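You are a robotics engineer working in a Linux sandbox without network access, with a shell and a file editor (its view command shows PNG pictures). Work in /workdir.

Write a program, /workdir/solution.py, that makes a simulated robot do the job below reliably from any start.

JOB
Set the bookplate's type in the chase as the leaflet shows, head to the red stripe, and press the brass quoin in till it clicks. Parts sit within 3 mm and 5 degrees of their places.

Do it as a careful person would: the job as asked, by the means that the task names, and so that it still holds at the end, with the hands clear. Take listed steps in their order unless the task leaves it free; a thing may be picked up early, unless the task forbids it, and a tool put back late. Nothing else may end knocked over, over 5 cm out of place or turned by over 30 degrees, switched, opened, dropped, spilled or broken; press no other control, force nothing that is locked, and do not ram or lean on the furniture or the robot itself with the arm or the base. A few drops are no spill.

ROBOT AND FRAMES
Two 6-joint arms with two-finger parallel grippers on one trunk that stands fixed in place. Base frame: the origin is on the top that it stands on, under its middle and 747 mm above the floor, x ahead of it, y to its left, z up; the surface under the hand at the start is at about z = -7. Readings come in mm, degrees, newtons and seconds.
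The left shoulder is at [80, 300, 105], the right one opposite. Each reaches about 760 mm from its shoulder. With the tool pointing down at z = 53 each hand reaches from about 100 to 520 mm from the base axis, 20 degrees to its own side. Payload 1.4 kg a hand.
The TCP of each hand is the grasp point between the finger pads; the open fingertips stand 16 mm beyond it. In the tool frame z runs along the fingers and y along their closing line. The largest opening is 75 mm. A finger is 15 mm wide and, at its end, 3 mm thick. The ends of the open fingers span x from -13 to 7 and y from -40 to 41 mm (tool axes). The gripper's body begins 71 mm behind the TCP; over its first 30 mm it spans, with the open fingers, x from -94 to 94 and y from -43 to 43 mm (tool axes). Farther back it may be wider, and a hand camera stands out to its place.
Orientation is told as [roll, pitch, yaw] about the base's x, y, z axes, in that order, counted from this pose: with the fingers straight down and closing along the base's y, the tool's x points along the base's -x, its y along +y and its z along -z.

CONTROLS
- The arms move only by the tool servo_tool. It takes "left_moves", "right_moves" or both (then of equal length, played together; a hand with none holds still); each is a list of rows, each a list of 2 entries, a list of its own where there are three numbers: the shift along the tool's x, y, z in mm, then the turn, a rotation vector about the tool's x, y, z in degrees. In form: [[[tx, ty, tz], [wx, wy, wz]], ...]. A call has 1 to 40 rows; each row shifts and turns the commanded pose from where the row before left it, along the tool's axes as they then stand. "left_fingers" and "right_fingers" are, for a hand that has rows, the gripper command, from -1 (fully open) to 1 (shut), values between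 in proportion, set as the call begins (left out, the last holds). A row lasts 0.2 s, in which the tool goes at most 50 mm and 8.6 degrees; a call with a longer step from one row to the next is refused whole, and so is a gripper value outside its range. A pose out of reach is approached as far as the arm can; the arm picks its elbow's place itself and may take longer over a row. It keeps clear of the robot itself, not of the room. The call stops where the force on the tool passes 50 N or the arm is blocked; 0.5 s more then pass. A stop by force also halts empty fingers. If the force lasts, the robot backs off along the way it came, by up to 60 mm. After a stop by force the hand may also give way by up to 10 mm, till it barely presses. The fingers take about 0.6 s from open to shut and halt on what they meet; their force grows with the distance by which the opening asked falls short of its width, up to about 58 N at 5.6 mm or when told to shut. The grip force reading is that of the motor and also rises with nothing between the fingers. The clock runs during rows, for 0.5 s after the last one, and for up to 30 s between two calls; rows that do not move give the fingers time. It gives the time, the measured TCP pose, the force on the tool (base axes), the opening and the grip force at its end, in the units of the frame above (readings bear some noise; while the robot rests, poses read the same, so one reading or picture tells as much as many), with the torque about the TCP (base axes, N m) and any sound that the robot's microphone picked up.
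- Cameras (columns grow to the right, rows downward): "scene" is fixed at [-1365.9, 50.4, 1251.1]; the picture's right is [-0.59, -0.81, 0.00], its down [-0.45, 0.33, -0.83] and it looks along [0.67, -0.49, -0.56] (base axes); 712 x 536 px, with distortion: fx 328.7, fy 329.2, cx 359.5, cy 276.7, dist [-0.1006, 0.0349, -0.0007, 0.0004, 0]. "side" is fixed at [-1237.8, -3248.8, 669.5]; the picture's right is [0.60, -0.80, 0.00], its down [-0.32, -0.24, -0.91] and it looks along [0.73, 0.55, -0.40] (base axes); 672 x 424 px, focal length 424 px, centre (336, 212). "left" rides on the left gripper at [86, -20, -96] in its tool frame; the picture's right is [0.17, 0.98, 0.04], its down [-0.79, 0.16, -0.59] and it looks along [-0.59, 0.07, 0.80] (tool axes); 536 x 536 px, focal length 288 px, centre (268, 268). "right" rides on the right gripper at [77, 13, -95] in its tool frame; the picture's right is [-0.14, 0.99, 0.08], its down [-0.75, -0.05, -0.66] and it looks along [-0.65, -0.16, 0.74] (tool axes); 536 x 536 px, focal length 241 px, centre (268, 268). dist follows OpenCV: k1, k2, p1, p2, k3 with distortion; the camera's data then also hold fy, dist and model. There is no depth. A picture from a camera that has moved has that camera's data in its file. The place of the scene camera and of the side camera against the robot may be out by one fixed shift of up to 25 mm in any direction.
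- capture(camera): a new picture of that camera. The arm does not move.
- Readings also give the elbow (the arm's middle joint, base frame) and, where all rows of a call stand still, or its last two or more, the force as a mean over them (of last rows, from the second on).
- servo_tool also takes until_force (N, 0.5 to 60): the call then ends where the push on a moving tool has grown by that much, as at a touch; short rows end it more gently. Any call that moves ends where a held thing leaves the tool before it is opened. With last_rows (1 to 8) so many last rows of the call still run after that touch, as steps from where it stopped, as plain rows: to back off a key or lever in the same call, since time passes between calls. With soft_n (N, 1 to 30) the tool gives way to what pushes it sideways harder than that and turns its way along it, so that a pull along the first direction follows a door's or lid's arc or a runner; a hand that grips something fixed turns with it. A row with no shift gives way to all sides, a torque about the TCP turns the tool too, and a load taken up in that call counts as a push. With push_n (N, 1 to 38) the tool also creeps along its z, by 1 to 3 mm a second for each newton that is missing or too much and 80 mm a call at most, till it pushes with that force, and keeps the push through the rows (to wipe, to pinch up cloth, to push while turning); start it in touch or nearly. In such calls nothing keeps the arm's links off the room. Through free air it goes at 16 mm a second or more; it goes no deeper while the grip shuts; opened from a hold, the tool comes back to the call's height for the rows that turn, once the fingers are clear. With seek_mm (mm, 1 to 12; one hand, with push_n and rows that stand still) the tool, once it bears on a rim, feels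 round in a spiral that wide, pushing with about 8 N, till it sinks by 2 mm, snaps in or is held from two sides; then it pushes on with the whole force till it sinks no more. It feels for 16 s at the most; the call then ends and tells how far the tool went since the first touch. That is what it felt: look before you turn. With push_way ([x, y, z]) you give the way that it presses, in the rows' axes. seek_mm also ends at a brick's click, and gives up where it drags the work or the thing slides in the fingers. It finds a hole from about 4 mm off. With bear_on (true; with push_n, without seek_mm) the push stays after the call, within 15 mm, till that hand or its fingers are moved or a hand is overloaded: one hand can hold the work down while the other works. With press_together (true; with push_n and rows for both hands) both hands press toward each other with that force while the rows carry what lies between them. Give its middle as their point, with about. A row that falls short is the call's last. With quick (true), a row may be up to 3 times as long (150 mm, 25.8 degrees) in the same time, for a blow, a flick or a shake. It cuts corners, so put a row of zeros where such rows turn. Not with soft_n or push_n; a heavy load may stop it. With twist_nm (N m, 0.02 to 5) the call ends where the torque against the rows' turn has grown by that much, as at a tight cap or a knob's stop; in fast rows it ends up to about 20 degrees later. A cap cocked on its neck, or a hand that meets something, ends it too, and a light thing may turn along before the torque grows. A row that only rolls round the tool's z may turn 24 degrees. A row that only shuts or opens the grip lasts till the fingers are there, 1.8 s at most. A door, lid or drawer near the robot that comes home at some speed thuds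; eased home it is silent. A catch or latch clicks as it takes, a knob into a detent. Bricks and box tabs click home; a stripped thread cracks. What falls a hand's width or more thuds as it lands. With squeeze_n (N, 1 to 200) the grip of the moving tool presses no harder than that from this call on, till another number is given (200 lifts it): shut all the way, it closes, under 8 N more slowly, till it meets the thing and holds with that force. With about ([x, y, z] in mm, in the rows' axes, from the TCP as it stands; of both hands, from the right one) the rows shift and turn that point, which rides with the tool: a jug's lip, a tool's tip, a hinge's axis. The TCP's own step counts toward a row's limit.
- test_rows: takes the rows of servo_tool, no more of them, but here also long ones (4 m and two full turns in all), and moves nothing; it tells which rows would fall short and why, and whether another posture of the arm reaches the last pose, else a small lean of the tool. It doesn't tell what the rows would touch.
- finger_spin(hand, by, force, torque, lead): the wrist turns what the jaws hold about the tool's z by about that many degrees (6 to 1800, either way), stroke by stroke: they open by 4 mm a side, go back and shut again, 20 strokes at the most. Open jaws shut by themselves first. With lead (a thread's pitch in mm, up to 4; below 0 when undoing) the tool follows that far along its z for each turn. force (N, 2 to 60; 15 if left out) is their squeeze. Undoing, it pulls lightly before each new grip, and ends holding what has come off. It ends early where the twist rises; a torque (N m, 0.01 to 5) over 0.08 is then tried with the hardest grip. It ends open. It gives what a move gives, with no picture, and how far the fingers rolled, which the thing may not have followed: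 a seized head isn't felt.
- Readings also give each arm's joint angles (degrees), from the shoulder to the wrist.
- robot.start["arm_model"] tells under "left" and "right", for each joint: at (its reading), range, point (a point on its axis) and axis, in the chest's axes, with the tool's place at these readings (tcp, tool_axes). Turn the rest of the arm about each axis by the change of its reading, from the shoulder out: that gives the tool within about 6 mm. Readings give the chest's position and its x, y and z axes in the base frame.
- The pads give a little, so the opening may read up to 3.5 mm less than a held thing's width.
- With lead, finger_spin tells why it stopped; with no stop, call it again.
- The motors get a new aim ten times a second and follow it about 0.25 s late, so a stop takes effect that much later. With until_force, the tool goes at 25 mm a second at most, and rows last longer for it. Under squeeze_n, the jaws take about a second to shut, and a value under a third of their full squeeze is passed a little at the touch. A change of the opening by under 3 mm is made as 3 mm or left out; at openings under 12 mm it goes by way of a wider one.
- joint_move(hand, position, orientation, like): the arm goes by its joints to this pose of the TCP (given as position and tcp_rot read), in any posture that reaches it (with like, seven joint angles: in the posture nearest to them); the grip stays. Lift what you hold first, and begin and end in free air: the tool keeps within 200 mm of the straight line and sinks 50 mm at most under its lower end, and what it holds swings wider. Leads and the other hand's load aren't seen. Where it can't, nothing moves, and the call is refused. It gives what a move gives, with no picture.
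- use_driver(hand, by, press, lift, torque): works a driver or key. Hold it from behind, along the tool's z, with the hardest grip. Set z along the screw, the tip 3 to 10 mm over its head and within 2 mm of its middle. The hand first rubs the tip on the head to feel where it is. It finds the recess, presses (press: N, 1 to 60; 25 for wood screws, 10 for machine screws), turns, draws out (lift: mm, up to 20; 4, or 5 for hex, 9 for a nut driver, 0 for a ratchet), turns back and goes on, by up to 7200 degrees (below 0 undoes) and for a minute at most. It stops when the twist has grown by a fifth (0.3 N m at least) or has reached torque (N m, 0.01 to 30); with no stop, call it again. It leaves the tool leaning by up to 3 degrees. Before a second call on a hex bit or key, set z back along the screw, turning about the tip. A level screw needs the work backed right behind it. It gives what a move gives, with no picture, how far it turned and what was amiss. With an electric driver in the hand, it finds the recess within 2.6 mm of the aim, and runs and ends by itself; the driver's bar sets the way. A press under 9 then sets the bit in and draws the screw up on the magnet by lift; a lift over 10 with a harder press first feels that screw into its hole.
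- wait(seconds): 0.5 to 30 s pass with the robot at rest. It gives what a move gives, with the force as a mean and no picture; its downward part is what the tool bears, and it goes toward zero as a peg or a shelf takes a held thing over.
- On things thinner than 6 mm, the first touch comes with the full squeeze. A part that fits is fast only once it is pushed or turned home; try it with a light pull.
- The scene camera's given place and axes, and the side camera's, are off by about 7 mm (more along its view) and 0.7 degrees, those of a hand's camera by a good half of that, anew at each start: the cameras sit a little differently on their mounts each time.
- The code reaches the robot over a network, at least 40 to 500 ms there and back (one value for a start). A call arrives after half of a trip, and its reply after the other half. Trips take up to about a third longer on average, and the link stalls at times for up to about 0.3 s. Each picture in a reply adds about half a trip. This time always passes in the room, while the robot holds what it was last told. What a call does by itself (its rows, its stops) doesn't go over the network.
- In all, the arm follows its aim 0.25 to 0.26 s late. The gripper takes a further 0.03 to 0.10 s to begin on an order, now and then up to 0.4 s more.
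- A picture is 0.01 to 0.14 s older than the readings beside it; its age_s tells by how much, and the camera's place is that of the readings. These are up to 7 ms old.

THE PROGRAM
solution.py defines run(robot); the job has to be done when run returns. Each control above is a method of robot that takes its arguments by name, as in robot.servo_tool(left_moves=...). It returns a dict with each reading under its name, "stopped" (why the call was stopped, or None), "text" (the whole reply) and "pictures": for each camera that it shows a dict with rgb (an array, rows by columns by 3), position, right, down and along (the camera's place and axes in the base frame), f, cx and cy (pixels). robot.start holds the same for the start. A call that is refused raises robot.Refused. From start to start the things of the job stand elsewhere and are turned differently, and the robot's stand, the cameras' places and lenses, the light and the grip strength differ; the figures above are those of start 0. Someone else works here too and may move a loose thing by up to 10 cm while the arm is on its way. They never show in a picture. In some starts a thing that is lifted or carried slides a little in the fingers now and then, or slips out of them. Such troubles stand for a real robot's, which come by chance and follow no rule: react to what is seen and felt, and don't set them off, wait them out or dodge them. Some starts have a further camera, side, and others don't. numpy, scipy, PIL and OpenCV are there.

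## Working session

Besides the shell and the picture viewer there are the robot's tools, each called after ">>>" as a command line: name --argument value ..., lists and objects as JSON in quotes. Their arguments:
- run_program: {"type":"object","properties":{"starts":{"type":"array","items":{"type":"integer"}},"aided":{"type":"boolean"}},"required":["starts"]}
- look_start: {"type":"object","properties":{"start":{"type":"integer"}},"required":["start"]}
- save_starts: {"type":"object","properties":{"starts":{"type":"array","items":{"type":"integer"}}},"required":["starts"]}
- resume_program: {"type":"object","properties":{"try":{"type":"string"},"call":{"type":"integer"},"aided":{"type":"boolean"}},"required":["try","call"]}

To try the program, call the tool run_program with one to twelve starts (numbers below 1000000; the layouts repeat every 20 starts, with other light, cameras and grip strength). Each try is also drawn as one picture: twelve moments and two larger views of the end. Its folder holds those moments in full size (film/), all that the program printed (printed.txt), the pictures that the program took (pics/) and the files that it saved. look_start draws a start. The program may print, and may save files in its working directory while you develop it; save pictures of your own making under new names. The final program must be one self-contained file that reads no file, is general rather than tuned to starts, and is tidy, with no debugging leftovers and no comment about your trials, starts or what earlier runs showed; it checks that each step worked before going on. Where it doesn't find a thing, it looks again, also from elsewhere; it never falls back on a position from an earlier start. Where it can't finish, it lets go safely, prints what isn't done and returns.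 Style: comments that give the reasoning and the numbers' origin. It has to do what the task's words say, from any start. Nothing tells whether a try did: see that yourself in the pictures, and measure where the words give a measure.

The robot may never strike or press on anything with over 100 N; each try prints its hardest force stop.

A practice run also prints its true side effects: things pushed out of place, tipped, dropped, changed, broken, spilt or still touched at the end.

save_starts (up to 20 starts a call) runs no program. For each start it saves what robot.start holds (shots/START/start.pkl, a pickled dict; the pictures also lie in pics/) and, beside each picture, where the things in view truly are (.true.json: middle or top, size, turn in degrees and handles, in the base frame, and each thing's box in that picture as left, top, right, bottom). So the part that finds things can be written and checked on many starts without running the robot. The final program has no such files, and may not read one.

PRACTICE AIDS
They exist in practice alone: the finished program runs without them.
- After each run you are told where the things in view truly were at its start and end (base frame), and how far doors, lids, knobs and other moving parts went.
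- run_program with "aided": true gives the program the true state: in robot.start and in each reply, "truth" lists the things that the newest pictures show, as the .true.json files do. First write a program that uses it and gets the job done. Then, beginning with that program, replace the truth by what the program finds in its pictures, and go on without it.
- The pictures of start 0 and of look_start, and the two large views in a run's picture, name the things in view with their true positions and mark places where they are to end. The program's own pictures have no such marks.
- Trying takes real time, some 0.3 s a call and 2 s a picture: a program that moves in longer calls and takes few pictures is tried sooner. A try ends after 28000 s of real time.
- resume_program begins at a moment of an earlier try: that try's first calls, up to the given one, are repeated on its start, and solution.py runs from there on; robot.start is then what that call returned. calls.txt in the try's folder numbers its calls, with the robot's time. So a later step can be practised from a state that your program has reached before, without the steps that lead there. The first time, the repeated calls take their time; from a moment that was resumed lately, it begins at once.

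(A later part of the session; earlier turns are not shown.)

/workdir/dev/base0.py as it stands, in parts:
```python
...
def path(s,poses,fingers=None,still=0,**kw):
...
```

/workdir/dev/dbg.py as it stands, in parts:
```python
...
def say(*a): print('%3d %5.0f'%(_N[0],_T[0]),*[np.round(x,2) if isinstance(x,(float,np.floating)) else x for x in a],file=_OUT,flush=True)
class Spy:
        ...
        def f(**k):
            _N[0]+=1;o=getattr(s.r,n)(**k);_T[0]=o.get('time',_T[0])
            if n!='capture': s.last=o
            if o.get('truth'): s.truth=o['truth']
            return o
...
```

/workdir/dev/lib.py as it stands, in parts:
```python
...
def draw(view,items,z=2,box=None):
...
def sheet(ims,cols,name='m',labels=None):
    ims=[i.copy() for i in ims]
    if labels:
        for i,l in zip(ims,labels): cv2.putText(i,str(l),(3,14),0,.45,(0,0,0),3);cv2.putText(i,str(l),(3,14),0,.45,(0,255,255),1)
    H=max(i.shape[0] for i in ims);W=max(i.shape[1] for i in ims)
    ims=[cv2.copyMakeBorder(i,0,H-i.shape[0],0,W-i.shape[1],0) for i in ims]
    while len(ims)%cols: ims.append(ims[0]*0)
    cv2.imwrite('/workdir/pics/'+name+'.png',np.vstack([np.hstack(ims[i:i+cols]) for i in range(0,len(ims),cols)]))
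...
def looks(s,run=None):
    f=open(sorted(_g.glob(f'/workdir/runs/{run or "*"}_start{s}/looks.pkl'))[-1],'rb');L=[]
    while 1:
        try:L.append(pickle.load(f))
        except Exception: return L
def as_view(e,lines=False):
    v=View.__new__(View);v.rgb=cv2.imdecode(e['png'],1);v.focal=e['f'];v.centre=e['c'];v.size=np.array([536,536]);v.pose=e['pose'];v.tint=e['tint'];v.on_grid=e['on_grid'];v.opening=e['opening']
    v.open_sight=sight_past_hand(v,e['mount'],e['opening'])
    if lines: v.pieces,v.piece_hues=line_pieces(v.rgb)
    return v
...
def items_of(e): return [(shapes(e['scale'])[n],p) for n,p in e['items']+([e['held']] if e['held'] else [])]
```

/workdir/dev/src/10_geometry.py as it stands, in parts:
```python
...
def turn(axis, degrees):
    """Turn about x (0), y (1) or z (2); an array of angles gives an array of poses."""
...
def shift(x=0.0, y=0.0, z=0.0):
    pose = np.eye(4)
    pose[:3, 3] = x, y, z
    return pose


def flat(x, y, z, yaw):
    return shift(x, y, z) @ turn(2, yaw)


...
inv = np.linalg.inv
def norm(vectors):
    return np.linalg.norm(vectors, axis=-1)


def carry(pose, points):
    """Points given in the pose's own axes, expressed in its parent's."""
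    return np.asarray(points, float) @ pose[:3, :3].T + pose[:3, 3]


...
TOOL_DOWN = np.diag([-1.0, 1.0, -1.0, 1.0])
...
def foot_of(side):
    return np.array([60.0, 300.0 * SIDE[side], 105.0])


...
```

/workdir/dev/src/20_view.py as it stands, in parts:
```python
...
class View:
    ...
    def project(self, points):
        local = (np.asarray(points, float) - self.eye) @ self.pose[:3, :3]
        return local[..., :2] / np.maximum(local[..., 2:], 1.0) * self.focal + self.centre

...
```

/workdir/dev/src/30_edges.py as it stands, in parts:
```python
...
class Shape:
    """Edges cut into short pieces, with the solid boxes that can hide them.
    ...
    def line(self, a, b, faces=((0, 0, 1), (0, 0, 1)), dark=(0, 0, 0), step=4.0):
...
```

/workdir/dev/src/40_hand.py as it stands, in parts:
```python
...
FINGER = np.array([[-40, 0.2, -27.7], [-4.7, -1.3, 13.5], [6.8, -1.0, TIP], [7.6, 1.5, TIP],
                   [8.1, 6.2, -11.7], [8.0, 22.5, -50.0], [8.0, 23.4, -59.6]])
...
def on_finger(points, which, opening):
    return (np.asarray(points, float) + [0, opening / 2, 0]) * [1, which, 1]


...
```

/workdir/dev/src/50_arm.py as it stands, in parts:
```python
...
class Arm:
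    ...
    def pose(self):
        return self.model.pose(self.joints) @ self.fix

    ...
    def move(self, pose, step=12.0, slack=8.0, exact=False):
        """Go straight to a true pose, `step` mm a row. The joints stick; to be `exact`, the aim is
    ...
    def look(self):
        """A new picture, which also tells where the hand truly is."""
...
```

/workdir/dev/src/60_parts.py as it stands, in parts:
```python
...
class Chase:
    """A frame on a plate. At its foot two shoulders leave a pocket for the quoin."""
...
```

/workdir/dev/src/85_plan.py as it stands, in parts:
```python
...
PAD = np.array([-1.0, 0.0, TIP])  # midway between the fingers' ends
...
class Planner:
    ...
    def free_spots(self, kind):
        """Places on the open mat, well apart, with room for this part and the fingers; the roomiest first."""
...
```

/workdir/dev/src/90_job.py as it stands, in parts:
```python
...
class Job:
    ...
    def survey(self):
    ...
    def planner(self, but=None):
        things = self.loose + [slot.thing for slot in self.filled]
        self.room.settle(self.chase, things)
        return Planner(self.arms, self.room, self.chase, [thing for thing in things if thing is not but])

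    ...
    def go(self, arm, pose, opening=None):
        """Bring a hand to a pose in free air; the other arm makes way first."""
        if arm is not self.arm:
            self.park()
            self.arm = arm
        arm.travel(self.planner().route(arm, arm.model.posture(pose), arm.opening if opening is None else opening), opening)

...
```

```bash
cd /workdir; cat dev/src/80_room* dev/src/85_plan*; cat dev/dbg.py dev/ed.py dev/o.sh dev/v.py dev/build.py
```

```text
# ======================================================================================
# Where there is room. The leaflet, bottles and books are not modelled: the air counts as
# free over every line of sight that reached the mat's ruling, and as doubtful elsewhere.
# ======================================================================================

ROOM = np.array([[-200.0, -720.0], [860.0, 800.0]])


def cells_of(points, table, step):
    """Index into a 2-D or 3-D table over the room."""
    index = ((points[..., :table.ndim] - np.r_[ROOM[0], 0][:table.ndim]) / step + 0.5).astype(int)
    return tuple(np.moveaxis(np.clip(index, 0, np.array(table.shape) - 1), -1, 0))


class Room:
    STEP, TALLEST = 10.0, 290.0  # the tallest thing is the leaflet

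    def __init__(self, grid):
        self.grid = grid
        self.spots = level_grid(ROOM, self.STEP, 0.0)
        self.ceiling = np.full(self.spots.shape[:2], self.TALLEST)  # nothing here stands higher than this
        self.doubt = None

    def carve(self, view):
        """Take in a view. A stretch of ruling counts if another one meets it at a crossing."""
        ruling = np.zeros(view.rgb.shape[:2], np.uint8)
        cv2.polylines(ruling, list(np.int32(view.pieces.round())), False, 1, 3)
        crossings = np.array(list(itertools.product(range(-20, 21), repeat=2)))
        arms = np.array([[1, 0], [0, 1], [-1, 0], [0, -1]])[:, None] * np.linspace(0.1, 0.5, 5)[:, None]
        ground = (crossings[:, None, None] + arms) * GRID_PITCH @ self.grid[:3, :2].T + self.grid[:3, 3]
        seen = sample(ruling, view.project(ground).reshape(-1, 5, 2)).reshape(-1, 4, 5) * view.shows(ground)
        seen = seen.sum(2) >= 4
        ground = ground[seen & (np.roll(seen, 1, 1) | np.roll(seen, -1, 1))]
        for height in np.arange(0, 0.7 * view.eye[2], 4.0):
            cells = cells_of(ground + (view.eye - ground) * height / view.eye[2], self.ceiling, self.STEP)
            self.ceiling[cells] = np.minimum(self.ceiling[cells], height)

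    def settle(self, chase, things):
        """Work out the doubt, 0 to 1, for each cell of air, with a soft rim of about 20 mm."""
        self.ceiling[chase.covers(self.spots, 8)] = 0
        for thing in things:
            self.ceiling[thing.distance_to(self.spots) < 14] = 0
        # What is as low as the parts, or narrower than a bottle, is only their shadow.
        ceiling = ndimage.grey_opening(self.ceiling, (3, 3))
        patches = ndimage.label(ceiling <= 55)[0]
        self.open_mat = patches == np.bincount(patches[patches > 0]).argmax()
        # Beyond the mat there is no ruling to go by, and most of that bench is empty.
        on_grid = carry(inv(self.grid), self.spots)[..., :2]
        on_mat = ((on_grid >= on_grid[self.open_mat].min(0)) & (on_grid <= on_grid[self.open_mat].max(0))).all(2)
        weight = np.where(on_mat, 1.0, 0.25) * (patches == 0)
        doubt = weight[..., None] * (np.arange(0, 400, self.STEP) < ceiling[..., None])
        self.doubt = ndimage.gaussian_filter(np.float32(doubt), 1.2)


# ======================================================================================
# Choosing grips and ways
# ======================================================================================

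HOVER = 50.0  # a carried part's underside is this high: over the filled chase, which is 37 at most
PAD = np.array([-1.0, 0.0, TIP])  # midway between the fingers' ends


# One hand takes a part (tool pose in the part's axes, width) and brings it to a stop on the mat, or to the chase (None).
Step = collections.namedtuple("Step", "arm hold width stop")


def about_pad(lean):
    return shift(*PAD) @ lean @ shift(*-PAD)


def far_edge(z):
    """Tool x of the fingers' sloping edge, as found by touch. Their other edge is straight, at 7.5."""
    return -8.7 - 0.67 * (TIP - z)


def hand_points(opening):
    """Points on the hand's skin: those of the fingers, and those of body, camera and wrist motor."""
    slices = ((16, 1.5), (10, 2.5), (3, 3.7), (-5, 5), (-15, 7.5), (-32, 15))
    finger = [(x, y, z) for z, back in slices for x in np.linspace(far_edge(z), 7.5, 4) for y in (-1, back)]
    hip = list(itertools.product((-58, -25, 8), [23], [-54]))
    bulk = [*on_finger(hip, 1, opening), *on_finger(hip, -1, opening), (-80, 0, -62),
            *itertools.product((-94, -60, -25, 9), (-46, 0, 46), (-70, -100)),
            *itertools.product((50, 78, 106), (-40, 0, 40), (-84, -125)),
            *itertools.product((-76, -12), (-28, 28), (-140, -190))]
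    return np.r_[on_finger(finger, 1, opening), on_finger(finger, -1, opening)], np.array(bulk, float)


class Grip:
    """A way to hold a part: the tool's pose in the part's axes, and the width between the fingers."""

    def __init__(self, point, beyond, axis, flip, tilt, width, for_setting=False):
        across = [turn(2, 90), turn(2, 0), turn(0, 90)][axis]
        self.pose = shift(*point) @ across @ TOOL_DOWN @ turn(2, flip) @ turn(1, tilt) @ shift(*[0, 0, beyond] - PAD)
        self.width, self.for_setting = width, for_setting


@functools.cache
def grips_for(kind):
    """In the chase a part is held by its head and foot faces, high up, where the fingers need
    least room beside it. Only to be shifted or turned on the mat, it is held round its middle."""
    low, high = kind.handle
    depth = {"bar": 7.0, "L": 7.0, "quoin": high[2] - low[2] - 3}.get(kind.name, 9.5)
    outline = [(x, 0, z) for z in np.arange(-4, TIP + 1) for x in (far_edge(z), 7.5)]
    grips = []
    for flip, tilt in itertools.product((0, 180), (-8, 0, 8) if kind.name == "quoin" else range(-24, 25, 8)):
        grip = Grip([0, 0, high[2] - depth], 0, 1, flip, tilt, high[1] - low[1], for_setting=True)
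        if kind.ink:  # lines are set from left to right, so the fingers must not stand out to the left
            points = carry(grip.pose, outline)
            grip.pose = shift(max(0, low[0] + 1 - points[points[:, 2] < high[2] + 1, 0].min())) @ grip.pose
        grips.append(grip)
    for axis, flip, tilt in itertools.product(range(3), (0, 180), np.arange(-180, 180, 7.5)):
        low, high = kind.bounds if axis == 2 else kind.handle
        by_tab = kind.name == "quoin" and axis < 2
        if high[axis] - low[axis] < 60 and not (by_tab and abs(tilt) > 55):
            grips.append(Grip((low + high) / 2 + [0, 0, by_tab], 1 if by_tab else 3, axis, flip, tilt, high[axis] - low[axis]))
    return grips


class Planner:
    """Prices hand poses among the things as they now lie. A price of 1 is about one more grip."""

    STEP = 2.0
    SPARE = 16.0  # the fingers come down this much wider than the part

    def __init__(self, arms, room, chase, things):
        self.arms, self.room, self.chase, self.things = arms, room, chase, things
        solids = [(thing.corners, 3) for thing in things]
        solids += [(carry(chase.pose, corners(*box)), 3) for box in chase.shape.boxes]
        # The robot's own mast with its foot, and each arm's plate and column, as the pictures show them.
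        solids += [([[0, 0, 30]], 62), ([[0, 0, 900]], 48)]
        for arm in arms:
            foot = (foot_of(arm.side) + arm.model.values[:3]) * [1, 1, 0]
            solids += [(foot + corners(*centred(86, 216, 22)), 3), ([foot + [0, 0, 150]], 60)]
        self.heights = {}
        for arm, other in zip(arms, arms[::-1]):
            parked = carry(other.model.pose(PARKED), hand_points(FULL_OPENING)[1])
            self.heights[arm] = self.height_map(solids + [(np.r_[parked, [foot_of(other.side)]], 20)])

    def height_map(self, solids):
        table = np.zeros(level_grid(ROOM, self.STEP, 0).shape[:2], np.float32)
        for points, margin in sorted(solids, key=lambda solid: np.max(solid[0], axis=0)[2]):
            points = np.array(points, float)
            hull = cv2.convexHull(np.int32((points[:, 1::-1] - ROOM[0, ::-1]) / self.STEP * 16))
            cv2.fillConvexPoly(table, hull, points[:, 2].max(), shift=4)
            cv2.polylines(table, [hull], True, points[:, 2].max(), round(2 * margin / self.STEP) - 1, shift=4)
        return table

    def skin(self, arm, poses, joints, opening):
        """For each pose, the hand's least height over what is known, and the doubt that it and the forearm are in."""
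        fingers, bulk = hand_points(opening)
        points = np.r_[fingers, bulk] @ poses[:, :3, :3].transpose(0, 2, 1) + poses[:, None, :3, 3]
        gaps = points[..., 2] - self.heights[arm][cells_of(points, self.heights[arm], self.STEP)]
        _, elbow, pitch, _, _ = (frame[:, None, :3, 3] for frame in link_poses(arm.side, joints))
        forearm = pitch + (elbow - pitch) * np.linspace(-0.12, 0.5, 6)[:, None] - [0, 0, 35]
        swept = np.concatenate([points[:, len(fingers):], points[:, :len(fingers):8], forearm], 1)
        doubt = self.room.doubt[cells_of(swept, self.room.doubt, Room.STEP)].sum(1)
        return gaps[:, :len(fingers)].min(1), gaps[:, len(fingers):].min(1), doubt

    def price(self, arm, poses, opening, in_chase=False):
        """The price of working at each of these poses, coming from above; infinite where it cannot be done."""
        shape, poses = poses.shape[:-2], poses.reshape(-1, 4, 4)
        prices = np.full(len(poses), np.inf)
        index = np.nonzero((poses[:, 2, 2] < -0.55) & (abs(poses[:, 2, 1]) < 0.3))[0]
        joints = arm.model.posture(poses[index])
        room = np.minimum(joint_room(joints), joint_room(inverse(arm.side, shift(z=HOVER) @ forward(arm.side, joints))))
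        index, joints, room = index[room > 4], joints[room > 4], room[room > 4]
        finger_gap, bulk_gap, doubt = self.skin(arm, poses[index], joints, opening)
        lean = np.degrees(np.arccos(np.minimum(-poses[index, 2, 2], 1)))
        price = 0.5 * doubt + (lean / (30 if in_chase else 50)) ** 2 + (5 / room) ** 2 + np.exp(-np.maximum(bulk_gap, 0) / 8)
        prices[index] = np.where((in_chase | (finger_gap > 2)) & (bulk_gap > 4), price, np.inf)
        return prices.reshape(shape)

    def grip_prices(self, poses, grips, lean=np.eye(4), in_chase=False):
        """Prices by pose of the part, arm and grip. The tool is turned by `lean` about the fingers' ends."""
        widths = np.array([grip.width for grip in grips])
        tools = np.array(poses)[:, None] @ np.array([grip.pose @ about_pad(lean) for grip in grips])
        prices = np.zeros((len(poses), len(self.arms), len(grips)))
        for (i, arm), width in itertools.product(enumerate(self.arms), set(widths)):
            prices[:, i, widths == width] = self.price(arm, tools[:, widths == width], width + self.SPARE, in_chase)
        return prices

    def free_spots(self, kind):
        """Places on the open mat, well apart, with room for this part and the fingers; the roomiest first."""
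        heights = np.maximum(*self.heights.values())
        free = self.room.open_mat & (heights[cells_of(self.room.spots, heights, self.STEP)] == 0)
        space, spots = ndimage.distance_transform_edt(free) * Room.STEP, []
        while space.max() > max(kind.size[0] / 2 + 12, 38) and len(spots) < 16:
            spots.append(self.room.spots[np.unravel_index(space.argmax(), space.shape)])
            space[norm(self.room.spots - spots[-1]) < 85] = 0
        return spots

    def next_step(self, thing, goal, shunned):
        """The first step of the cheapest way to get a part to its goal pose. `shunned` are tool
        poses that have failed."""
        kind, grips = thing.kind, grips_for(thing.kind)
        # A far part can be taken with the tool rolled a little; it then rights itself between the fingers.
        ways = list(itertools.product([thing.pose, thing.pose @ turn(2, 180)][:1 + kind.either_way], (0, -12, 12)))
        takes = np.array([self.grip_prices([pose], grips, turn(0, roll))[0] + 2 * bool(roll) for pose, roll in ways])
        for w, a, g in np.argwhere(takes < np.inf):
            takes[w, a, g] += sum(1.5 * np.exp(-norm(np.divide(apart(pose, ways[w][0] @ grips[g].pose), 25)) ** 2)
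                                  for pose in shunned)
        ends = self.grip_prices([goal], grips, in_chase=True) + [0 if grip.for_setting else np.inf for grip in grips]
        poses = [goal]
        if (takes.min(0) + ends).min() > 1.2:
            # It may be better to put it down on the way, turned or stood up, and to take it anew.
            upright = thing.pose[2, 2] > 0.9
            stops = [flat(*spot, yaw) @ rest for rest in kind.rests()[:1 if upright else 5]
                     for spot in self.free_spots(kind) for yaw in range(0, 360, 30)]
            retakes = puts = self.grip_prices(stops, grips)
            if not upright:  # let go within 15 degrees of standing, it settles by itself
                puts = np.min([puts] + [self.grip_prices(stops, grips, turn(1, lean)) + 0.5 for lean in (-15, 15)], axis=0)
            onward = ends.min(0)
            for _ in range(3):
                via = puts + 1 + (retakes + onward).min((1, 2), keepdims=True)
                onward = np.minimum(ends.min(0), via.min(0))
            poses, ends = poses + stops, np.r_[ends, via]
        totals = takes.min(0) + ends
        if totals.min() == np.inf:
            raise Trouble(f"no way was found to take the {kind.name}")
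        p, a, g = np.unravel_index(totals.argmin(), totals.shape)
        say('plan', kind.name, self.arms[a].side, totals.min(), 'take', takes[:, a, g].min(), poses[p][:2, 3] if p else 'goal')  #D
        thing.pose, roll = ways[takes[:, a, g].argmin()]
        return Step(self.arms[a], grips[g].pose @ about_pad(turn(0, roll)), grips[g].width, poses[p] if p else None)

    def route(self, arm, goal, opening):
        """Postures from here to a goal posture, at an even height, round what is in the way."""
        def leg(a, b):
            joints = np.linspace(a, b, 2 + int(max(abs(b - a) / [6, 6, 6, 10, 10, 12])))
            poses = forward(arm.side, joints)
            poses[:, 2, 3] = np.maximum(poses[:, 2, 3], np.linspace(*poses[[0, -1], 2, 3], len(poses)))
            return inverse(arm.side, poses)[1:]

        def price(joints):
            finger_gap, bulk_gap, doubt = self.skin(arm, arm.model.pose(joints), joints, opening)
            faults = (finger_gap < 8) | (bulk_gap < 8) | (joint_room(joints) < -0.5)
            return (0.05 + doubt + 30 * faults).sum()

        start = inverse(arm.side, arm.aim)
        ends = np.array([start, (start + goal) / 2, goal])
        height = np.clip(forward(arm.side, ends)[::2, 2, 3].max(), 0, 110)
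        ways = [[start, goal]]
        for reach in (240, 340):
            level = inverse(arm.side, shift(*foot_of(arm.side)[:2] + [reach, 0], height) @ TOOL_DOWN)[1:5]
            stops = [np.r_[swing, level, spin] for swing in (*ends[:, 0], ends[1, 0] / 2) for spin in ends[:, 5]]
            ways += [[start, stop, goal] for stop in stops] + [[start, stops[0], stops[8], goal]]
        return min((np.concatenate([leg(a, b) for a, b in itertools.pairwise(way)]) for way in ways), key=price)


import pickle,time,traceback
np.set_printoptions(precision=2,suppress=True,linewidth=200)
_OUT=open('out.txt','w');_T=[0.];_N=[0];_PICS=[]
def say(*a): print('%3d %5.0f'%(_N[0],_T[0]),*[np.round(x,2) if isinstance(x,(float,np.floating)) else x for x in a],file=_OUT,flush=True)
class Spy:
    def __init__(s,r): s.r=r;s.start=r.start;s.Refused=r.Refused;s.last=r.start
    def __getattr__(s,n):
        def f(**k):
            _N[0]+=1;o=getattr(s.r,n)(**k);_T[0]=o.get('time',_T[0])
            if n!='capture': s.last=o
            if o.get('truth'): s.truth=o['truth']
            return o
        return f
def overlay(view,items,name):
    z=2;im=cv2.resize(view.rgb[...,::-1],None,fx=z,fy=z,interpolation=cv2.INTER_CUBIC)
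    for k,(sh,pose) in enumerate(items):
        P=visible_pieces(view,sh,pose,[it for j,it in enumerate(items) if j!=k])
        for a,b in zip(view.project(carry(pose,P[:,0]-.4*P[:,1])),view.project(carry(pose,P[:,0]+.4*P[:,1]))):
            cv2.line(im,tuple(np.int32(((a+.5)*z-.5)*16)),tuple(np.int32(((b+.5)*z-.5)*16)),(0,255,0),1,cv2.LINE_AA,4)
    cv2.imwrite('v%03d%s.jpg'%(_N[0],name),im[::-1,::-1],[1,88])
_LAST=[None];_KF=open('looks.pkl','wb')
def keep(job,view):
    items=[('chase',job.chase.pose)]+[(t.kind.name,t.pose) for t in job.loose+[s.thing for s in job.filled]]
    pickle.dump(dict(n=_N[0],side=job.arm.side,pose=view.pose,mount=job.arm.mount,opening=view.opening,on_grid=view.on_grid,tint=view.tint,f=view.focal,c=view.centre,scale=job.chase.scale,items=items,
        held=(job.held.kind.name,job.arm.pose@job.in_hand) if job.held else None,png=cv2.imencode('.png',view.rgb)[1]),_KF);_KF.flush()
import glob
def _f(key): return glob.glob(f'/workdir/dev/src/{key}*')[0]
def sub(key,old,new):
    p=_f(key);s=open(p).read();assert s.count(old)==1,(key,s.count(old),old[:60]);open(p,'w').write(s.replace(old,new))
def span(key,a,b,new):
    p=_f(key);s=open(p).read();assert s.count(a)==1,(key,s.count(a),a);i=s.index(a);j=s.index(b,i+1) if b else len(s);open(p,'w').write(s[:i]+new+s[j:])
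#!/bin/bash
# o.sh start [pattern]
d=$(ls -d /workdir/runs/*_start$1 | tail -1)
grep -E "${2:-.}" $d/out.txt | sed 's/  */ /g; s/\[ /[/g; s/ \]/]/g; s/-0\. /0 /g; s/\([0-9]\)\. /\1 /g' | cut -c1-220
# v.py start[:run] cols radius zoom calls...   (call with suffix o: overlay)
from lib import *
import os
if os.path.exists('/workdir/pics/m.png'): os.remove('/workdir/pics/m.png')
L=looks(*sys.argv[1].split(':'));cols,r,z=map(int,sys.argv[2:5]);IM=[];N=[]
for a in sys.argv[5:]:
    e=min(L,key=lambda e:abs(e['n']-int(a.rstrip('o'))));v=as_view(e);c=v.project(carry(v.pose@inv(e['mount']),[0,0,25]))
    IM.append(draw(v,items_of(e) if 'o' in a else [],z,(c,r)));N.append(e['n'])
sheet(IM,cols,labels=N)
import glob,sys
s=''.join(open(f).read() for f in sorted(glob.glob('/workdir/dev/src/*.py'))).rstrip()+'\n'
if len(sys.argv)==1: s=''.join(l for l in s.splitlines(True) if not l.rstrip().endswith('#D'))
for f in sys.argv[1:]: s+='\n\n'+open('/workdir/dev/'+f).read()
open('/workdir/solution.py','w').write(s);compile(s,'s','exec');print(len(s.splitlines()),'lines')
```

```bash
cd /workdir/dev; cat lib.py | head -120; ./o.sh 112 | sed -n 1,200p | awk '$1>=118 && $1<=175'
```

```text
import glob as _g, pickle, json, time, sys
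for _f in sorted(_g.glob('/workdir/dev/src/*.py')): exec(compile(open(_f).read(),_f,'exec'))
def say(*a): pass
def keep(*a): pass
np.set_printoptions(precision=2,suppress=True,linewidth=170)
def read_pose(r,h):
    a=r[h+'_tcp_rot'];return shift(*r[h+'_position'])@turn(2,a[2])@turn(1,a[1])@turn(0,a[0])@TOOL_DOWN
def draw(view,items,z=2,box=None):
    im=cv2.resize(view.rgb[...,::-1],None,fx=z,fy=z,interpolation=cv2.INTER_CUBIC)
    for k,(sh,pose) in enumerate(items):
        P=visible_pieces(view,sh,pose,[it for j,it in enumerate(items) if j!=k])
        for a,b in zip(view.project(carry(pose,P[:,0]-.5*P[:,1])),view.project(carry(pose,P[:,0]+.5*P[:,1]))):
            cv2.line(im,tuple(np.int32(((a+.5)*z-.5)*16)),tuple(np.int32(((b+.5)*z-.5)*16)),(0,255,0),1,cv2.LINE_AA,4)
    if box is not None:
        c,r=box;c=np.clip(np.int32(c),r,536-r);im=im[(c[1]-r)*z:(c[1]+r)*z,(c[0]-r)*z:(c[0]+r)*z]
    return im[::-1,::-1].copy()
def sheet(ims,cols,name='m',labels=None):
    ims=[i.copy() for i in ims]
    if labels:
        for i,l in zip(ims,labels): cv2.putText(i,str(l),(3,14),0,.45,(0,0,0),3);cv2.putText(i,str(l),(3,14),0,.45,(0,255,255),1)
    H=max(i.shape[0] for i in ims);W=max(i.shape[1] for i in ims)
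    ims=[cv2.copyMakeBorder(i,0,H-i.shape[0],0,W-i.shape[1],0) for i in ims]
    while len(ims)%cols: ims.append(ims[0]*0)
    cv2.imwrite('/workdir/pics/'+name+'.png',np.vstack([np.hstack(ims[i:i+cols]) for i in range(0,len(ims),cols)]))
def truth(s,run='010'):
    T={}
    for e in pickle.load(open(f'/workdir/runs/{run}_start{s}/log.pkl','rb')):
        t=e['truth'];t=t['things'] if isinstance(t,dict) else t
        for x in t or []:
            if x['centre'][2]>-50 and not any(k[0]==x['name'] and norm(np.array(k[1])-x['centre'])<5 for k in T): T[x['name'],tuple(x['centre'])]=x
    return list(T.values())
def mosaic(V,z=20,res=1.5,box=(-50,700,-560,660)):
    X,Y=np.meshgrid(np.arange(box[1],box[0],-res),np.arange(box[3],box[2],-res),indexing='ij');P=np.dstack([X,Y,0*X+z]);best=np.zeros(X.shape);out=np.zeros(X.shape+(3,),np.uint8)
    for v in V:
        w=v.shows(P)*v.eye[2]/norm(P-v.eye)**3;m=w>best;out[m]=sample(v.rgb,v.project(P))[m];best[m]=w[m]
    return out[...,::-1].copy(),lambda p:(int((box[3]-p[1])/res),int((box[1]-p[0])/res))
def draw_truth(im,f,T):
    for t in T:
        if 'size' in t:
            c=carry(flat(*t['centre'],t['yaw']),np.array([[1,1,0],[1,-1,0],[-1,-1,0],[-1,1,0]])*t['size']/2);cv2.polylines(im,[np.array([f(p) for p in c])],True,(0,255,0),1)
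class Fake: pass
def survey(s,run='010'):
    L=pickle.load(open(f'/workdir/runs/{run}_start{s}/log.pkl','rb'));R=Fake();R.start=dict(L[0]['r']);R.start['pictures']={e['h']:e['pic'] for e in (L[0],L[2])}
    arms=[Arm(R,h) for h in SIDE];S=[]
    for a in arms:
        V=[]
        for e in L:
            if e['h']==a.side and e['r'][a.side+'_opening']>70: a.take(e['r']);V.append(a.as_view(e['pic']))
        S.append(V)
    calibrate(arms,S);return arms,S
STARTS=(101,102,103,104,106,110,112,115,116,117)
def bundle(make,P0,inst,spread,its=6,psd=3.):
    "inst: list of dict(views,pose,scale); fits shared params"
    K=list(P0);p=dict(P0);k=len(K);spread=np.maximum(spread,1e-4)
    for it in range(its):
        sh=make(p);H=np.zeros((k,k));G=np.zeros(k);dP=[]
        for n in K:
            q=dict(p);q[n]+=1e-5;dP.append(make(q).pieces[:,0]-sh.pieces[:,0])
        for c in inst:
            f=fit_edges(c['views'],sh.scaled(c['scale']),c['pose'],spread,reach=5 if it<2 else 3);c['pose']=f.pose;c['scale']*=f.size;c['fit']=f
            T=c['pose']@np.diag([c['scale']]*3+[1]);M=np.diag(np.r_[np.zeros(k),1/spread**2]);b=np.zeros(k+7)
            if 's0' in c: M[-1,-1]+=1/.0015**2;b[-1]-=(c['scale']/c['s0']-1)/.0015**2
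            for v in c['views']:
                P=visible_pieces(v,sh,T)
                if not len(P): continue
                idx=[np.argmin(norm((sh.pieces-x).reshape(-1,15))) for x in P]
                m,nr,off,cl=edge_candidates(v,P,T,4);w=cl*np.exp(-.5*(off/(1.8 if it<2 else .7))**2);w/=w.sum(1,keepdims=True)+.25
                r=(w*off).sum(1)/(w.sum(1)+1e-9);w=w.sum(1)/.5**2
                J=np.array([((v.project(carry(T,P[:,0]+d[idx]))-m)*nr).sum(1)*1e5 for d in dP]+[((v.project(carry(T@from_vector(u*1e-5),P[:,0]*(1+u[6]*1e-5)))-m)*nr).sum(1)*1e5 for u in np.eye(7)]).T
                M+=(J.T*w)@J;b+=J.T@(w*r)
            X=M[:k,k:]@inv(M[k:,k:]);H+=M[:k,:k]-X@M[k:,:k];G+=b[:k]-X@b[k:]
        pr=np.full(k,1/psd**2);d=np.linalg.solve(H+np.diag(pr),G-pr*np.array([p[n]-P0[n] for n in K]))
        for n,x in zip(K,d):p[n]+=x
    print({n:round(float(x),2) for n,x in p.items()},np.array([c['fit'].score for c in inst]));return p
def wide(views,sh,pose,r=15,a=3):
    P=[(v,visible_pieces(v,sh,pose)) for v in views];D=np.array(list(itertools.product(np.arange(-r,r+1.),np.arange(-r,r+1.),[0])));best=(-9e9,)
    F=[edge_field(v.rgb,1.,.04) for v in views]
    for y in np.arange(-a,a+1.):
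        T=shift(*pose[:3,3])@turn(2,y)@shift(*-pose[:3,3])@pose;sc=0
        for (v,p),f in zip(P,F):
            if not len(p): continue
            m=carry(T,p[:,0]);t=v.project(carry(T,p[:,0]+p[:,1]))-v.project(m);an=2*np.arctan2(t[:,0],-t[:,1]);sc=sc+(sample(f,v.project(m+D[:,None]))*np.c_[np.cos(an),np.sin(an)]).sum((1,2))
        if np.max(sc)>best[0]: best=(np.max(sc),shift(*D[np.argmax(sc)])@T)
    return best[1]
def looks(s,run=None):
    f=open(sorted(_g.glob(f'/workdir/runs/{run or "*"}_start{s}/looks.pkl'))[-1],'rb');L=[]
    while 1:
        try:L.append(pickle.load(f))
        except Exception: return L
def as_view(e,lines=False):
    v=View.__new__(View);v.rgb=cv2.imdecode(e['png'],1);v.focal=e['f'];v.centre=e['c'];v.size=np.array([536,536]);v.pose=e['pose'];v.tint=e['tint'];v.on_grid=e['on_grid'];v.opening=e['opening']
    v.open_sight=sight_past_hand(v,e['mount'],e['opening'])
    if lines: v.pieces,v.piece_hues=line_pieces(v.rgb)
    return v
@functools.cache
def shapes(scale): return {'chase':Chase(scale=scale).shape,**{n:k.shape for n,k in make_kinds(scale).items()}}
def items_of(e): return [(shapes(e['scale'])[n],p) for n,p in e['items']+([e['held']] if e['held'] else [])]
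119 226 see reglet True [0 0.2 0 0 0 -179.9] 0.79
126 235 took reglet [0.4 -0.3 0.4 0.2 -0.1 0.] 0.0 -1.25
129 241 at [2.4 -16.9 36.8 -0.4 0.1 -0.2] lag [-0.3 -0.4 0.9]
131 244 at [-0.3 -16.8 24.5 -0.3 0.4 -0.1] lag [0.6 1 1.3]
133 246 at [-0.2 -14.1 25.3 -0.1 0.4 0.1] lag [-0.1 0 0.8]
136 251 at [-0.5 -2.4 14.6 -0.9 0.5 0.3] lag [0.8 3.8 0.3]
139 255 at [2.9 -5.4 16.8 0.5 -3.8 -0.1] lag [0 -1.2 2.]
143 261 slip [-0.9 -0.1 1.3 0.1 0.6 -0.2] 0.87 0.93 7.1
143 261 at [-0.4 -5.8 6.4 0.1 -0.7 -0.] lag [-2.1 -1.3 0.]
146 264 at [-0.3 -6.2 -0.3 -0.2 -0.2 -0.2] lag [-0.6 -1 -2.1]
150 270 forme star -0.6 -2.9 1 (0.8) X 0.0 -0.2 0 (0.7) E 0.2 -0.3 0 (0.7) star 0.3 -2.4 0 (0.7) reglet -0.5 -7.0 -0 (0.9)
150 270 push reglet right 1 0.37
157 280 pushed [-0.1 2.1 0.1] [-0.19 -0.43 -0.26]
161 286 forme star -0.5 -0.3 -0 (0.8) X 0.1 -0.2 -0 (0.6) E 0.2 -0.2 0 (0.6) star 0.4 -0.3 0 (0.8) reglet -0.4 -0.2 -0 (0.8)
161 286 plan S right 1.36 take 0.08 [280 -170.]
163 291 see S True [0.3 0.2 0 0 0 -0.2] 0.78
170 300 took S [1.1 0.6 0 -0.1 -0.4 -0.4] -0.0 -0.98
171 302 put [0.07 0.52 0.47 1.03 0.94]
```

```bash
cd /workdir/dev; cat > /tmp/a.py <<'E'
import sys;sys.path.insert(0,'/workdir/dev')
from lib import *
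for s,n in ((112,136),(103,None)):
    L=looks(s)
    for e in L:
        if e['held'] and e['held'][0]=='reglet':
            ch=e['items'][0][1];tool=inv(ch)@e['pose']@inv(e['mount']);C=Chase(scale=e['scale'])
            p=carry(tool,np.r_[on_finger([[7.5,0,16],[-8.7,0,16]],1,e['opening']),on_finger([[7.5,0,16],[-8.7,0,16]],-1,e['opening'])])
            print(s,e['n'],round(e['scale'],3),'tips above floor',p[:,2]-C.floor,'ink',22.65*e['scale'],'y',p[:,1]-(C.head-34.25*e['scale']))
L=looks(112);e=[e for e in L if e['n']==136][0];v=as_view(e)
sh=Shape()
for w in (-1,1):
    for a,b in itertools.pairwise(on_finger(FINGER,w,e['opening'])): sh.line(a,b,step=1.5,faces=((1,0,-1),(1,0,-1)))
tool=v.pose@inv(e['mount']);c=v.project(carry(tool,[0,0,16]))
sheet([draw(v,[],6,(c,50)),draw(v,[(sh,tool)],6,(c,50))],2)
E
python3 /tmp/a.py
```

```text
112 129 0.928 tips above floor [45.2 47.4 45.2 47.4] ink 21.02172492426886 y [-17.89 -17.89 -24.99 -24.99]
112 131 0.928 tips above floor [33.09 35.19 33.14 35.24] ink 21.02172492426886 y [-17.36 -17.37 -24.46 -24.47]
112 133 0.928 tips above floor [33.79 35.89 33.82 35.93] ink 21.02172492426886 y [-14.61 -14.56 -21.71 -21.66]
112 136 0.928 tips above floor [23.01 25.07 23.13 25.2 ] ink 21.02172492426886 y [ -2.95  -2.83 -10.04  -9.93]
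112 139 0.928 tips above floor [24.7  27.98 24.67 27.95] ink 21.02172492426886 y [ -5.89  -5.94 -12.99 -13.04]
112 143 0.928 tips above floor [14.84 17.26 14.83 17.24] ink 21.02172492426886 y [ -6.38  -6.38 -13.48 -13.48]
112 146 0.928 tips above floor [ 8.03 10.3   8.03 10.3 ] ink 21.02172492426886 y [ -7.07  -7.14 -14.17 -14.24]
103 150 1.051 tips above floor [49.14 46.74 49.17 46.77] ink 23.807545695975044 y [-25.16 -25.06 -16.76 -16.66]
103 152 1.051 tips above floor [40.96 38.58 40.95 38.58] ink 23.807545695975044 y [-21.75 -21.66 -13.35 -13.26]
103 155 1.051 tips above floor [29.03 26.66 28.84 26.48] ink 23.807545695975044 y [-12.39 -12.31  -4.    -3.91]
103 158 1.051 tips above floor [32.57 29.17 32.57 29.16] ink 23.807545695975044 y [-14.71 -14.77  -6.31  -6.37]
103 162 1.051 tips above floor [18.73 16.25 18.76 16.28] ink 23.807545695975044 y [-15.2  -15.21  -6.8   -6.81]
103 165 1.051 tips above floor [12.28  9.89 12.28  9.89] ink 23.807545695975044 y [-15.79 -15.77  -7.39  -7.37]
```

View /workdir/pics/m.png

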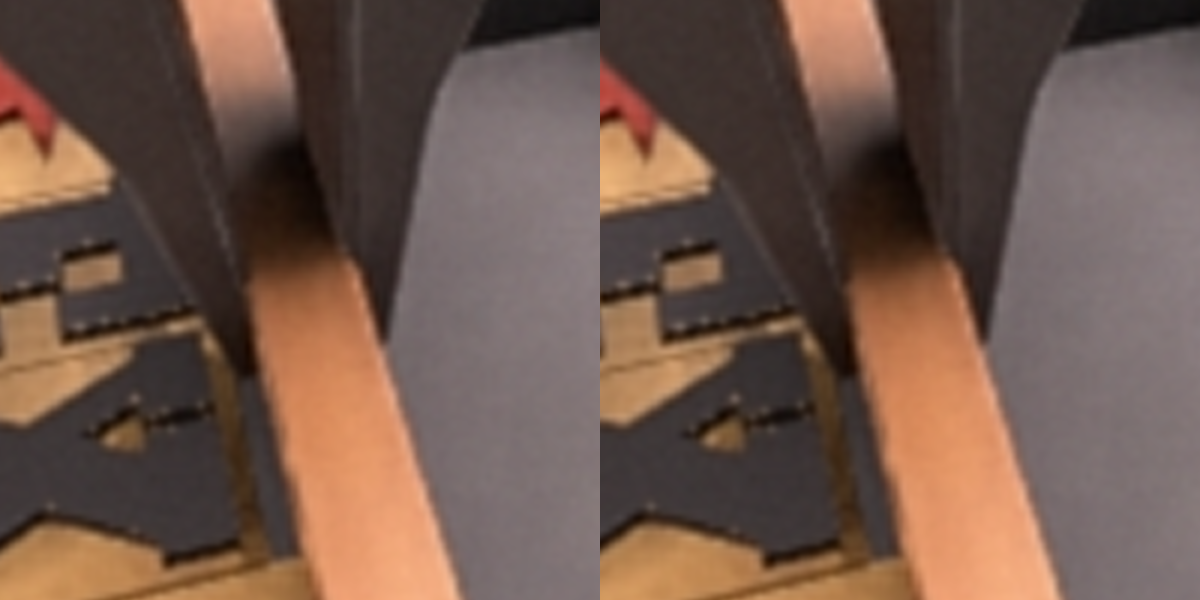

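```bash
cd /workdir/dev; cat > /tmp/a.py <<'E'
import sys;sys.path.insert(0,'/workdir/dev')
from lib import *
IM=[]
for s,n in ((112,136),(112,146),(112,157),(103,155)):
    L=looks(s);e=[e for e in L if e['n']==n][0];v=as_view(e);v.open_sight[:]=1
    sh=Shape()
    for w in (-1,1):
        for a,b in itertools.pairwise(on_finger(FINGER,w,e['opening'])): sh.line(a,b,step=2.5,faces=((1,0,-1),(1,0,-1)))
    tool=v.pose@inv(e['mount']);c=v.project(carry(tool,[0,0,16]));print(e['side'],e['mount'][:3,3],e['opening'])
    IM.append(draw(v,[(sh,tool)]+items_of(e)[-1:],5,(c,45)))
sheet(IM,2)
E
python3 /tmp/a.py
```

```text
right [ 80.45   6.1  -87.18] 7.1
right [ 80.45   6.1  -87.18] 7.1
right [ 80.45   6.1  -87.18] 0.0
right [ 79.84  13.6  -89.53] 8.4
```

View /workdir/pics/m.png

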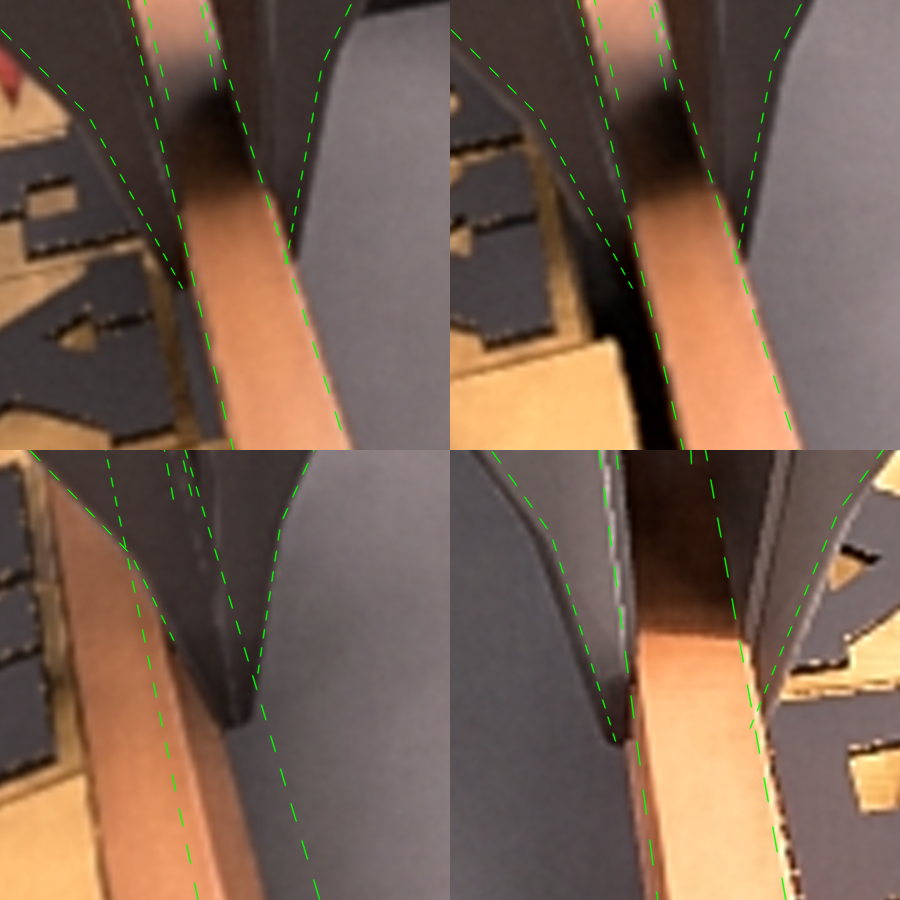

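```bash
cd /workdir/dev; cat > exp3.py <<'E'
def run(robot):
    robot=Spy(robot);J=Job(robot)
    try:
        J.survey()
        for arm in J.arms:
            P=J.planner();spots=P.free_spots(J.kinds['star']);f=foot_of(arm.side)
            s=min(spots,key=lambda s:abs(norm(s[:2]-f[:2])-330)+.3*abs(s[1]-f[1]));yaw=np.degrees(np.arctan2(s[1]-f[1],s[0]-f[0]))
            for op,tilt in ((0,0),(0,-20),(0,20),(30,0),(30,-20),(30,20)):
                T=lambda z:flat(s[0],s[1],z,yaw)@TOOL_DOWN@turn(1,tilt)@shift(*-PAD)
                J.go(arm,T(40),op);J.look();arm.move(T(10));J.look()
                arm.move(T(-3+abs(tilt)*.14),step=2,slack=15);v=J.look()
                p=carry(arm.pose,[[7.5,0,16],[-8.7,0,16]])
                say(arm.side,op,tilt,v.on_grid,p[:,2],arm.lag)
                arm.move(T(40))
    except Trouble: say(traceback.format_exc())
E
python3 build.py dbg.py exp3.py
```

```text
1798 lines
```

>>> run_program --starts '[112,103]'

```text
start 112: the program ran to its end; ended at 166 s after 88 calls; force stops 0; side effects: none; picture: runs/015_start112/film.png
truly, at the start (base frame, mm): type chase middle [353.0, -40.0, 6.0], turned 38.0 degrees; star block middle [333.0, -268.0, 6.0], turned 169.0 degrees; letter e block middle [219.0, 157.0, 6.0], turned 55.0 degrees; letter x block middle [324.0, 289.0, 6.0], turned -163.0 degrees; star block middle [398.0, 274.0, 6.0], turned -107.0 degrees; letter l block middle [392.0, 181.0, 6.0], turned 79.0 degrees; letter i block middle [457.0, 324.0, 6.0], turned 40.0 degrees; letter b block middle [219.0, 227.0, 6.0], turned 71.0 degrees; letter r block middle [197.0, -152.0, 6.0], turned 159.0 degrees; letter i block middle [119.0, 105.0, 6.0], turned 24.0 degrees; letter s block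 middle [360.0, -202.0, 6.0], turned -126.0 degrees; wooden reglet middle [363.0, -406.0, 4.0], turned 150.0 degrees; metal furniture bar middle [131.0, 1.0, 4.0], turned -29.0 degrees; spring quoin middle [513.0, -305.0, 3.0], turned -42.0 degrees; letter f block middle [327.0, 214.0, 7.0], turned -50.0 degrees; letter p block middle [425.0, 119.0, 6.0], turned -131.0 degrees
truly, at the end (base frame, mm): type chase middle [353.0, -40.0, 6.0], turned 38.0 degrees; star block middle [333.0, -268.0, 6.0], turned 169.0 degrees; letter e block middle [219.0, 157.0, 6.0], turned 55.0 degrees; letter x block middle [324.0, 289.0, 6.0], turned -163.0 degrees; star block middle [398.0, 274.0, 6.0], turned -107.0 degrees; letter l block middle [392.0, 181.0, 6.0], turned 79.0 degrees; letter b block middle [219.0, 227.0, 6.0], turned 71.0 degrees; letter r block middle [197.0, -152.0, 6.0], turned 159.0 degrees; letter i block middle [119.0, 105.0, 6.0], turned 24.0 degrees; letter s block middle [360.0, -202.0, 6.0], turned -126.0 degrees; wooden reglet middle [363.0, -406.0, 4.0], turned 150.0 degrees; metal furniture bar middle [131.0, 1.0, 4.0], turned -29.0 degrees; spring quoin middle [513.0, -305.0, 3.0], turned -42.0 degrees; linen cloth middle [395.0, -537.0, 16.0], its own corners [[365.0, -531.0, -4.0], [305.0, -619.0, 11.0], [511.0, -568.0, -4.0], [416.0, -470.0, -4.0]], 25% lying open; letter f block middle [327.0, 214.0, 7.0], turned -50.0 degrees; glue bottle middle [210.0, -501.0, 83.0], turned 168.0 degrees

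start 103: the program ran to its end; ended at 182 s after 90 calls; force stops 0; side effects: forme leaflet is still touched; picture: runs/015_start103/film.png
truly, at the start (base frame, mm): type chase middle [197.0, 12.0, 3.0], turned -92.0 degrees; star block middle [328.0, 270.0, 3.0], turned -92.0 degrees; letter e block middle [365.0, 200.0, 3.0], turned 38.0 degrees; letter x block middle [277.0, -394.0, 3.0], turned -109.0 degrees; star block middle [443.0, 15.0, 3.0], turned 93.0 degrees; letter l block middle [481.0, 117.0, 3.0], turned 159.0 degrees; letter i block middle [439.0, -114.0, 3.0], turned -57.0 degrees; letter b block middle [227.0, 154.0, 3.0], turned -175.0 degrees; letter r block middle [316.0, -219.0, 3.0], turned 66.0 degrees; letter i block middle [228.0, -276.0, 3.0], turned 98.0 degrees; wooden reglet middle [380.0, -416.0, 1.0], turned -144.0 degrees; metal furniture bar middle [389.0, -94.0, 1.0], turned 71.0 degrees; spring quoin middle [233.0, -167.0, -1.0], turned -175.0 degrees; letter f block middle [313.0, 168.0, 3.0], turned -121.0 degrees; letter p block middle [419.0, 72.0, 6.0], turned -83.0 degrees; bookplate leaflet middle [604.0, -141.0, 127.0], turned -101.0 degrees
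truly, at the end (base frame, mm): type chase middle [197.0, 12.0, 3.0], turned -92.0 degrees; star block middle [328.0, 270.0, 3.0], turned -92.0 degrees; letter e block middle [365.0, 200.0, 3.0], turned 38.0 degrees; letter x block middle [277.0, -394.0, 3.0], turned -109.0 degrees; star block middle [443.0, 15.0, 3.0], turned 93.0 degrees; letter l block middle [481.0, 117.0, 3.0], turned 159.0 degrees; letter i block middle [439.0, -114.0, 3.0], turned -57.0 degrees; letter b block middle [227.0, 154.0, 3.0], turned -175.0 degrees; letter r block middle [316.0, -219.0, 3.0], turned 66.0 degrees; letter i block middle [228.0, -276.0, 3.0], turned 98.0 degrees; wooden reglet middle [380.0, -416.0, 1.0], turned -144.0 degrees; metal furniture bar middle [389.0, -94.0, 1.0], turned 71.0 degrees; spring quoin middle [233.0, -167.0, -1.0], turned -175.0 degrees; letter f block middle [313.0, 168.0, 3.0], turned -121.0 degrees; bookplate leaflet middle [612.0, -142.0, 127.0], turned -99.0 degrees; linen cloth middle [242.0, -552.0, 12.0], its own corners [[215.0, -539.0, -9.0], [133.0, -608.0, 7.0], [346.0, -614.0, -9.0], [280.0, -493.0, -9.0]], 25% lying open
```

```bash
cd /workdir/dev; ./o.sh 112; ./o.sh 103
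```

```text
 30 63 found 0.93 L:0.98 star:0.96 star:0.96 B:0.95 S:0.95 X:0.95 P:0.94 R:0.94 I:0.92 I:0.91 E:0.90 reglet:0.80 bar:0.68 quoin:0.67
 36 90 left 0 0 True [3.54 3.56] [1.26 -0.49 -5.61]
 43 99 left 0 -20 True [2.96 8.55] [0.75 1.19 -4.94]
 50 109 left 0 20 True [8.51 2.96] [1.03 0.84 -5.2]
 57 119 left 30 0 True [3.57 3.59] [1.28 1.38 -5.51]
 64 128 left 30 -20 True [3.07 8.6] [0.59 0.41 -4.91]
 71 138 left 30 20 True [8.5 2.97] [0.2 -0.73 -4.9]
 79 153 right 0 0 True [3.46 3.51] [1.49 -1.36 -5.6]
 86 162 right 0 -20 True [2.83 8.45] [0.9 0.03 -4.99]
 88 166 Traceback (most recent call last):
 File "solution.py", line 1793, in run
 J.go(arm,T(40),op);J.look();arm.move(T(10));J.look()
 ~~~~^^^^^^^^^^^^^^
 File "solution.py", line 1565, in go
 arm.travel(self.planner().route(arm, arm.model.posture(pose), arm.opening if opening is None else opening), opening)
 ~~~~~~~~~~^^^^^^^^^^^^^^^^^^^^^^^^^^^^^^^^^^^^^^^^^^^^^^^^^^^^^^^^^^^^^^^^^^^^^^^^^^^^^^^^^^^^^^^^^^^^^^^^^^^^^^^^^^
 File "solution.py", line 736, in travel
 self.follow(aims[1:] + [pose, pose], opening)
 ~~~~~~~~~~~^^^^^^^^^^^^^^^^^^^^^^^^^^^^^^^^^^
 File "solution.py", line 722, in follow
 raise Trouble(f"the {self.side} arm fell short: {reply['stopped']}")
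<run_path>.Trouble: the right arm fell short: None
 30 67 found 1.05 star:0.95 S:0.93 star:0.93 R:0.92 I:0.90 E:0.89 B:0.89 X:0.88 L:0.87 I:0.87 F:0.83 reglet:0.91 bar:0.81 quoin:0.78
 36 94 left 0 0 True [3.05 3.1] [-0.22 -0.34 -4.89]
 43 104 left 0 -20 True [2.46 8.01] [1.15 0.74 -4.22]
 50 116 left 0 20 True [7.92 2.35] [-0.24 0.23 -4.52]
 57 126 left 30 0 True [3.08 3.06] [0.05 -0.3 -5.2]
 64 137 left 30 -20 True [2.46 8.05] [-0.47 -0.81 -4.63]
 71 148 left 30 20 True [8.02 2.48] [-0.5 1.22 -5.09]
 79 163 right 0 0 True [3.88 3.85] [0.8 0.23 -5.64]
 86 174 right 0 -20 True [3.18 8.77] [2.19 -0.14 -4.7]
 90 182 Traceback (most recent call last):
 File "solution.py", line 1793, in run
 J.go(arm,T(40),op);J.look();arm.move(T(10));J.look()
 ~~~~~~~~^^^^^^^
 File "solution.py", line 749, in move
 self.follow(between(self.aim, goal, step, step / 2.5) + [goal], slack=slack)
 ~~~~~~~~~~~^^^^^^^^^^^^^^^^^^^^^^^^^^^^^^^^^^^^^^^^^^^^^^^^^^^^^^^^^^^^^^^^^
 File "solution.py", line 722, in follow
 raise Trouble(f"the {self.side} arm fell short: {reply['stopped']}")
<run_path>.Trouble: the right arm fell short: None
```

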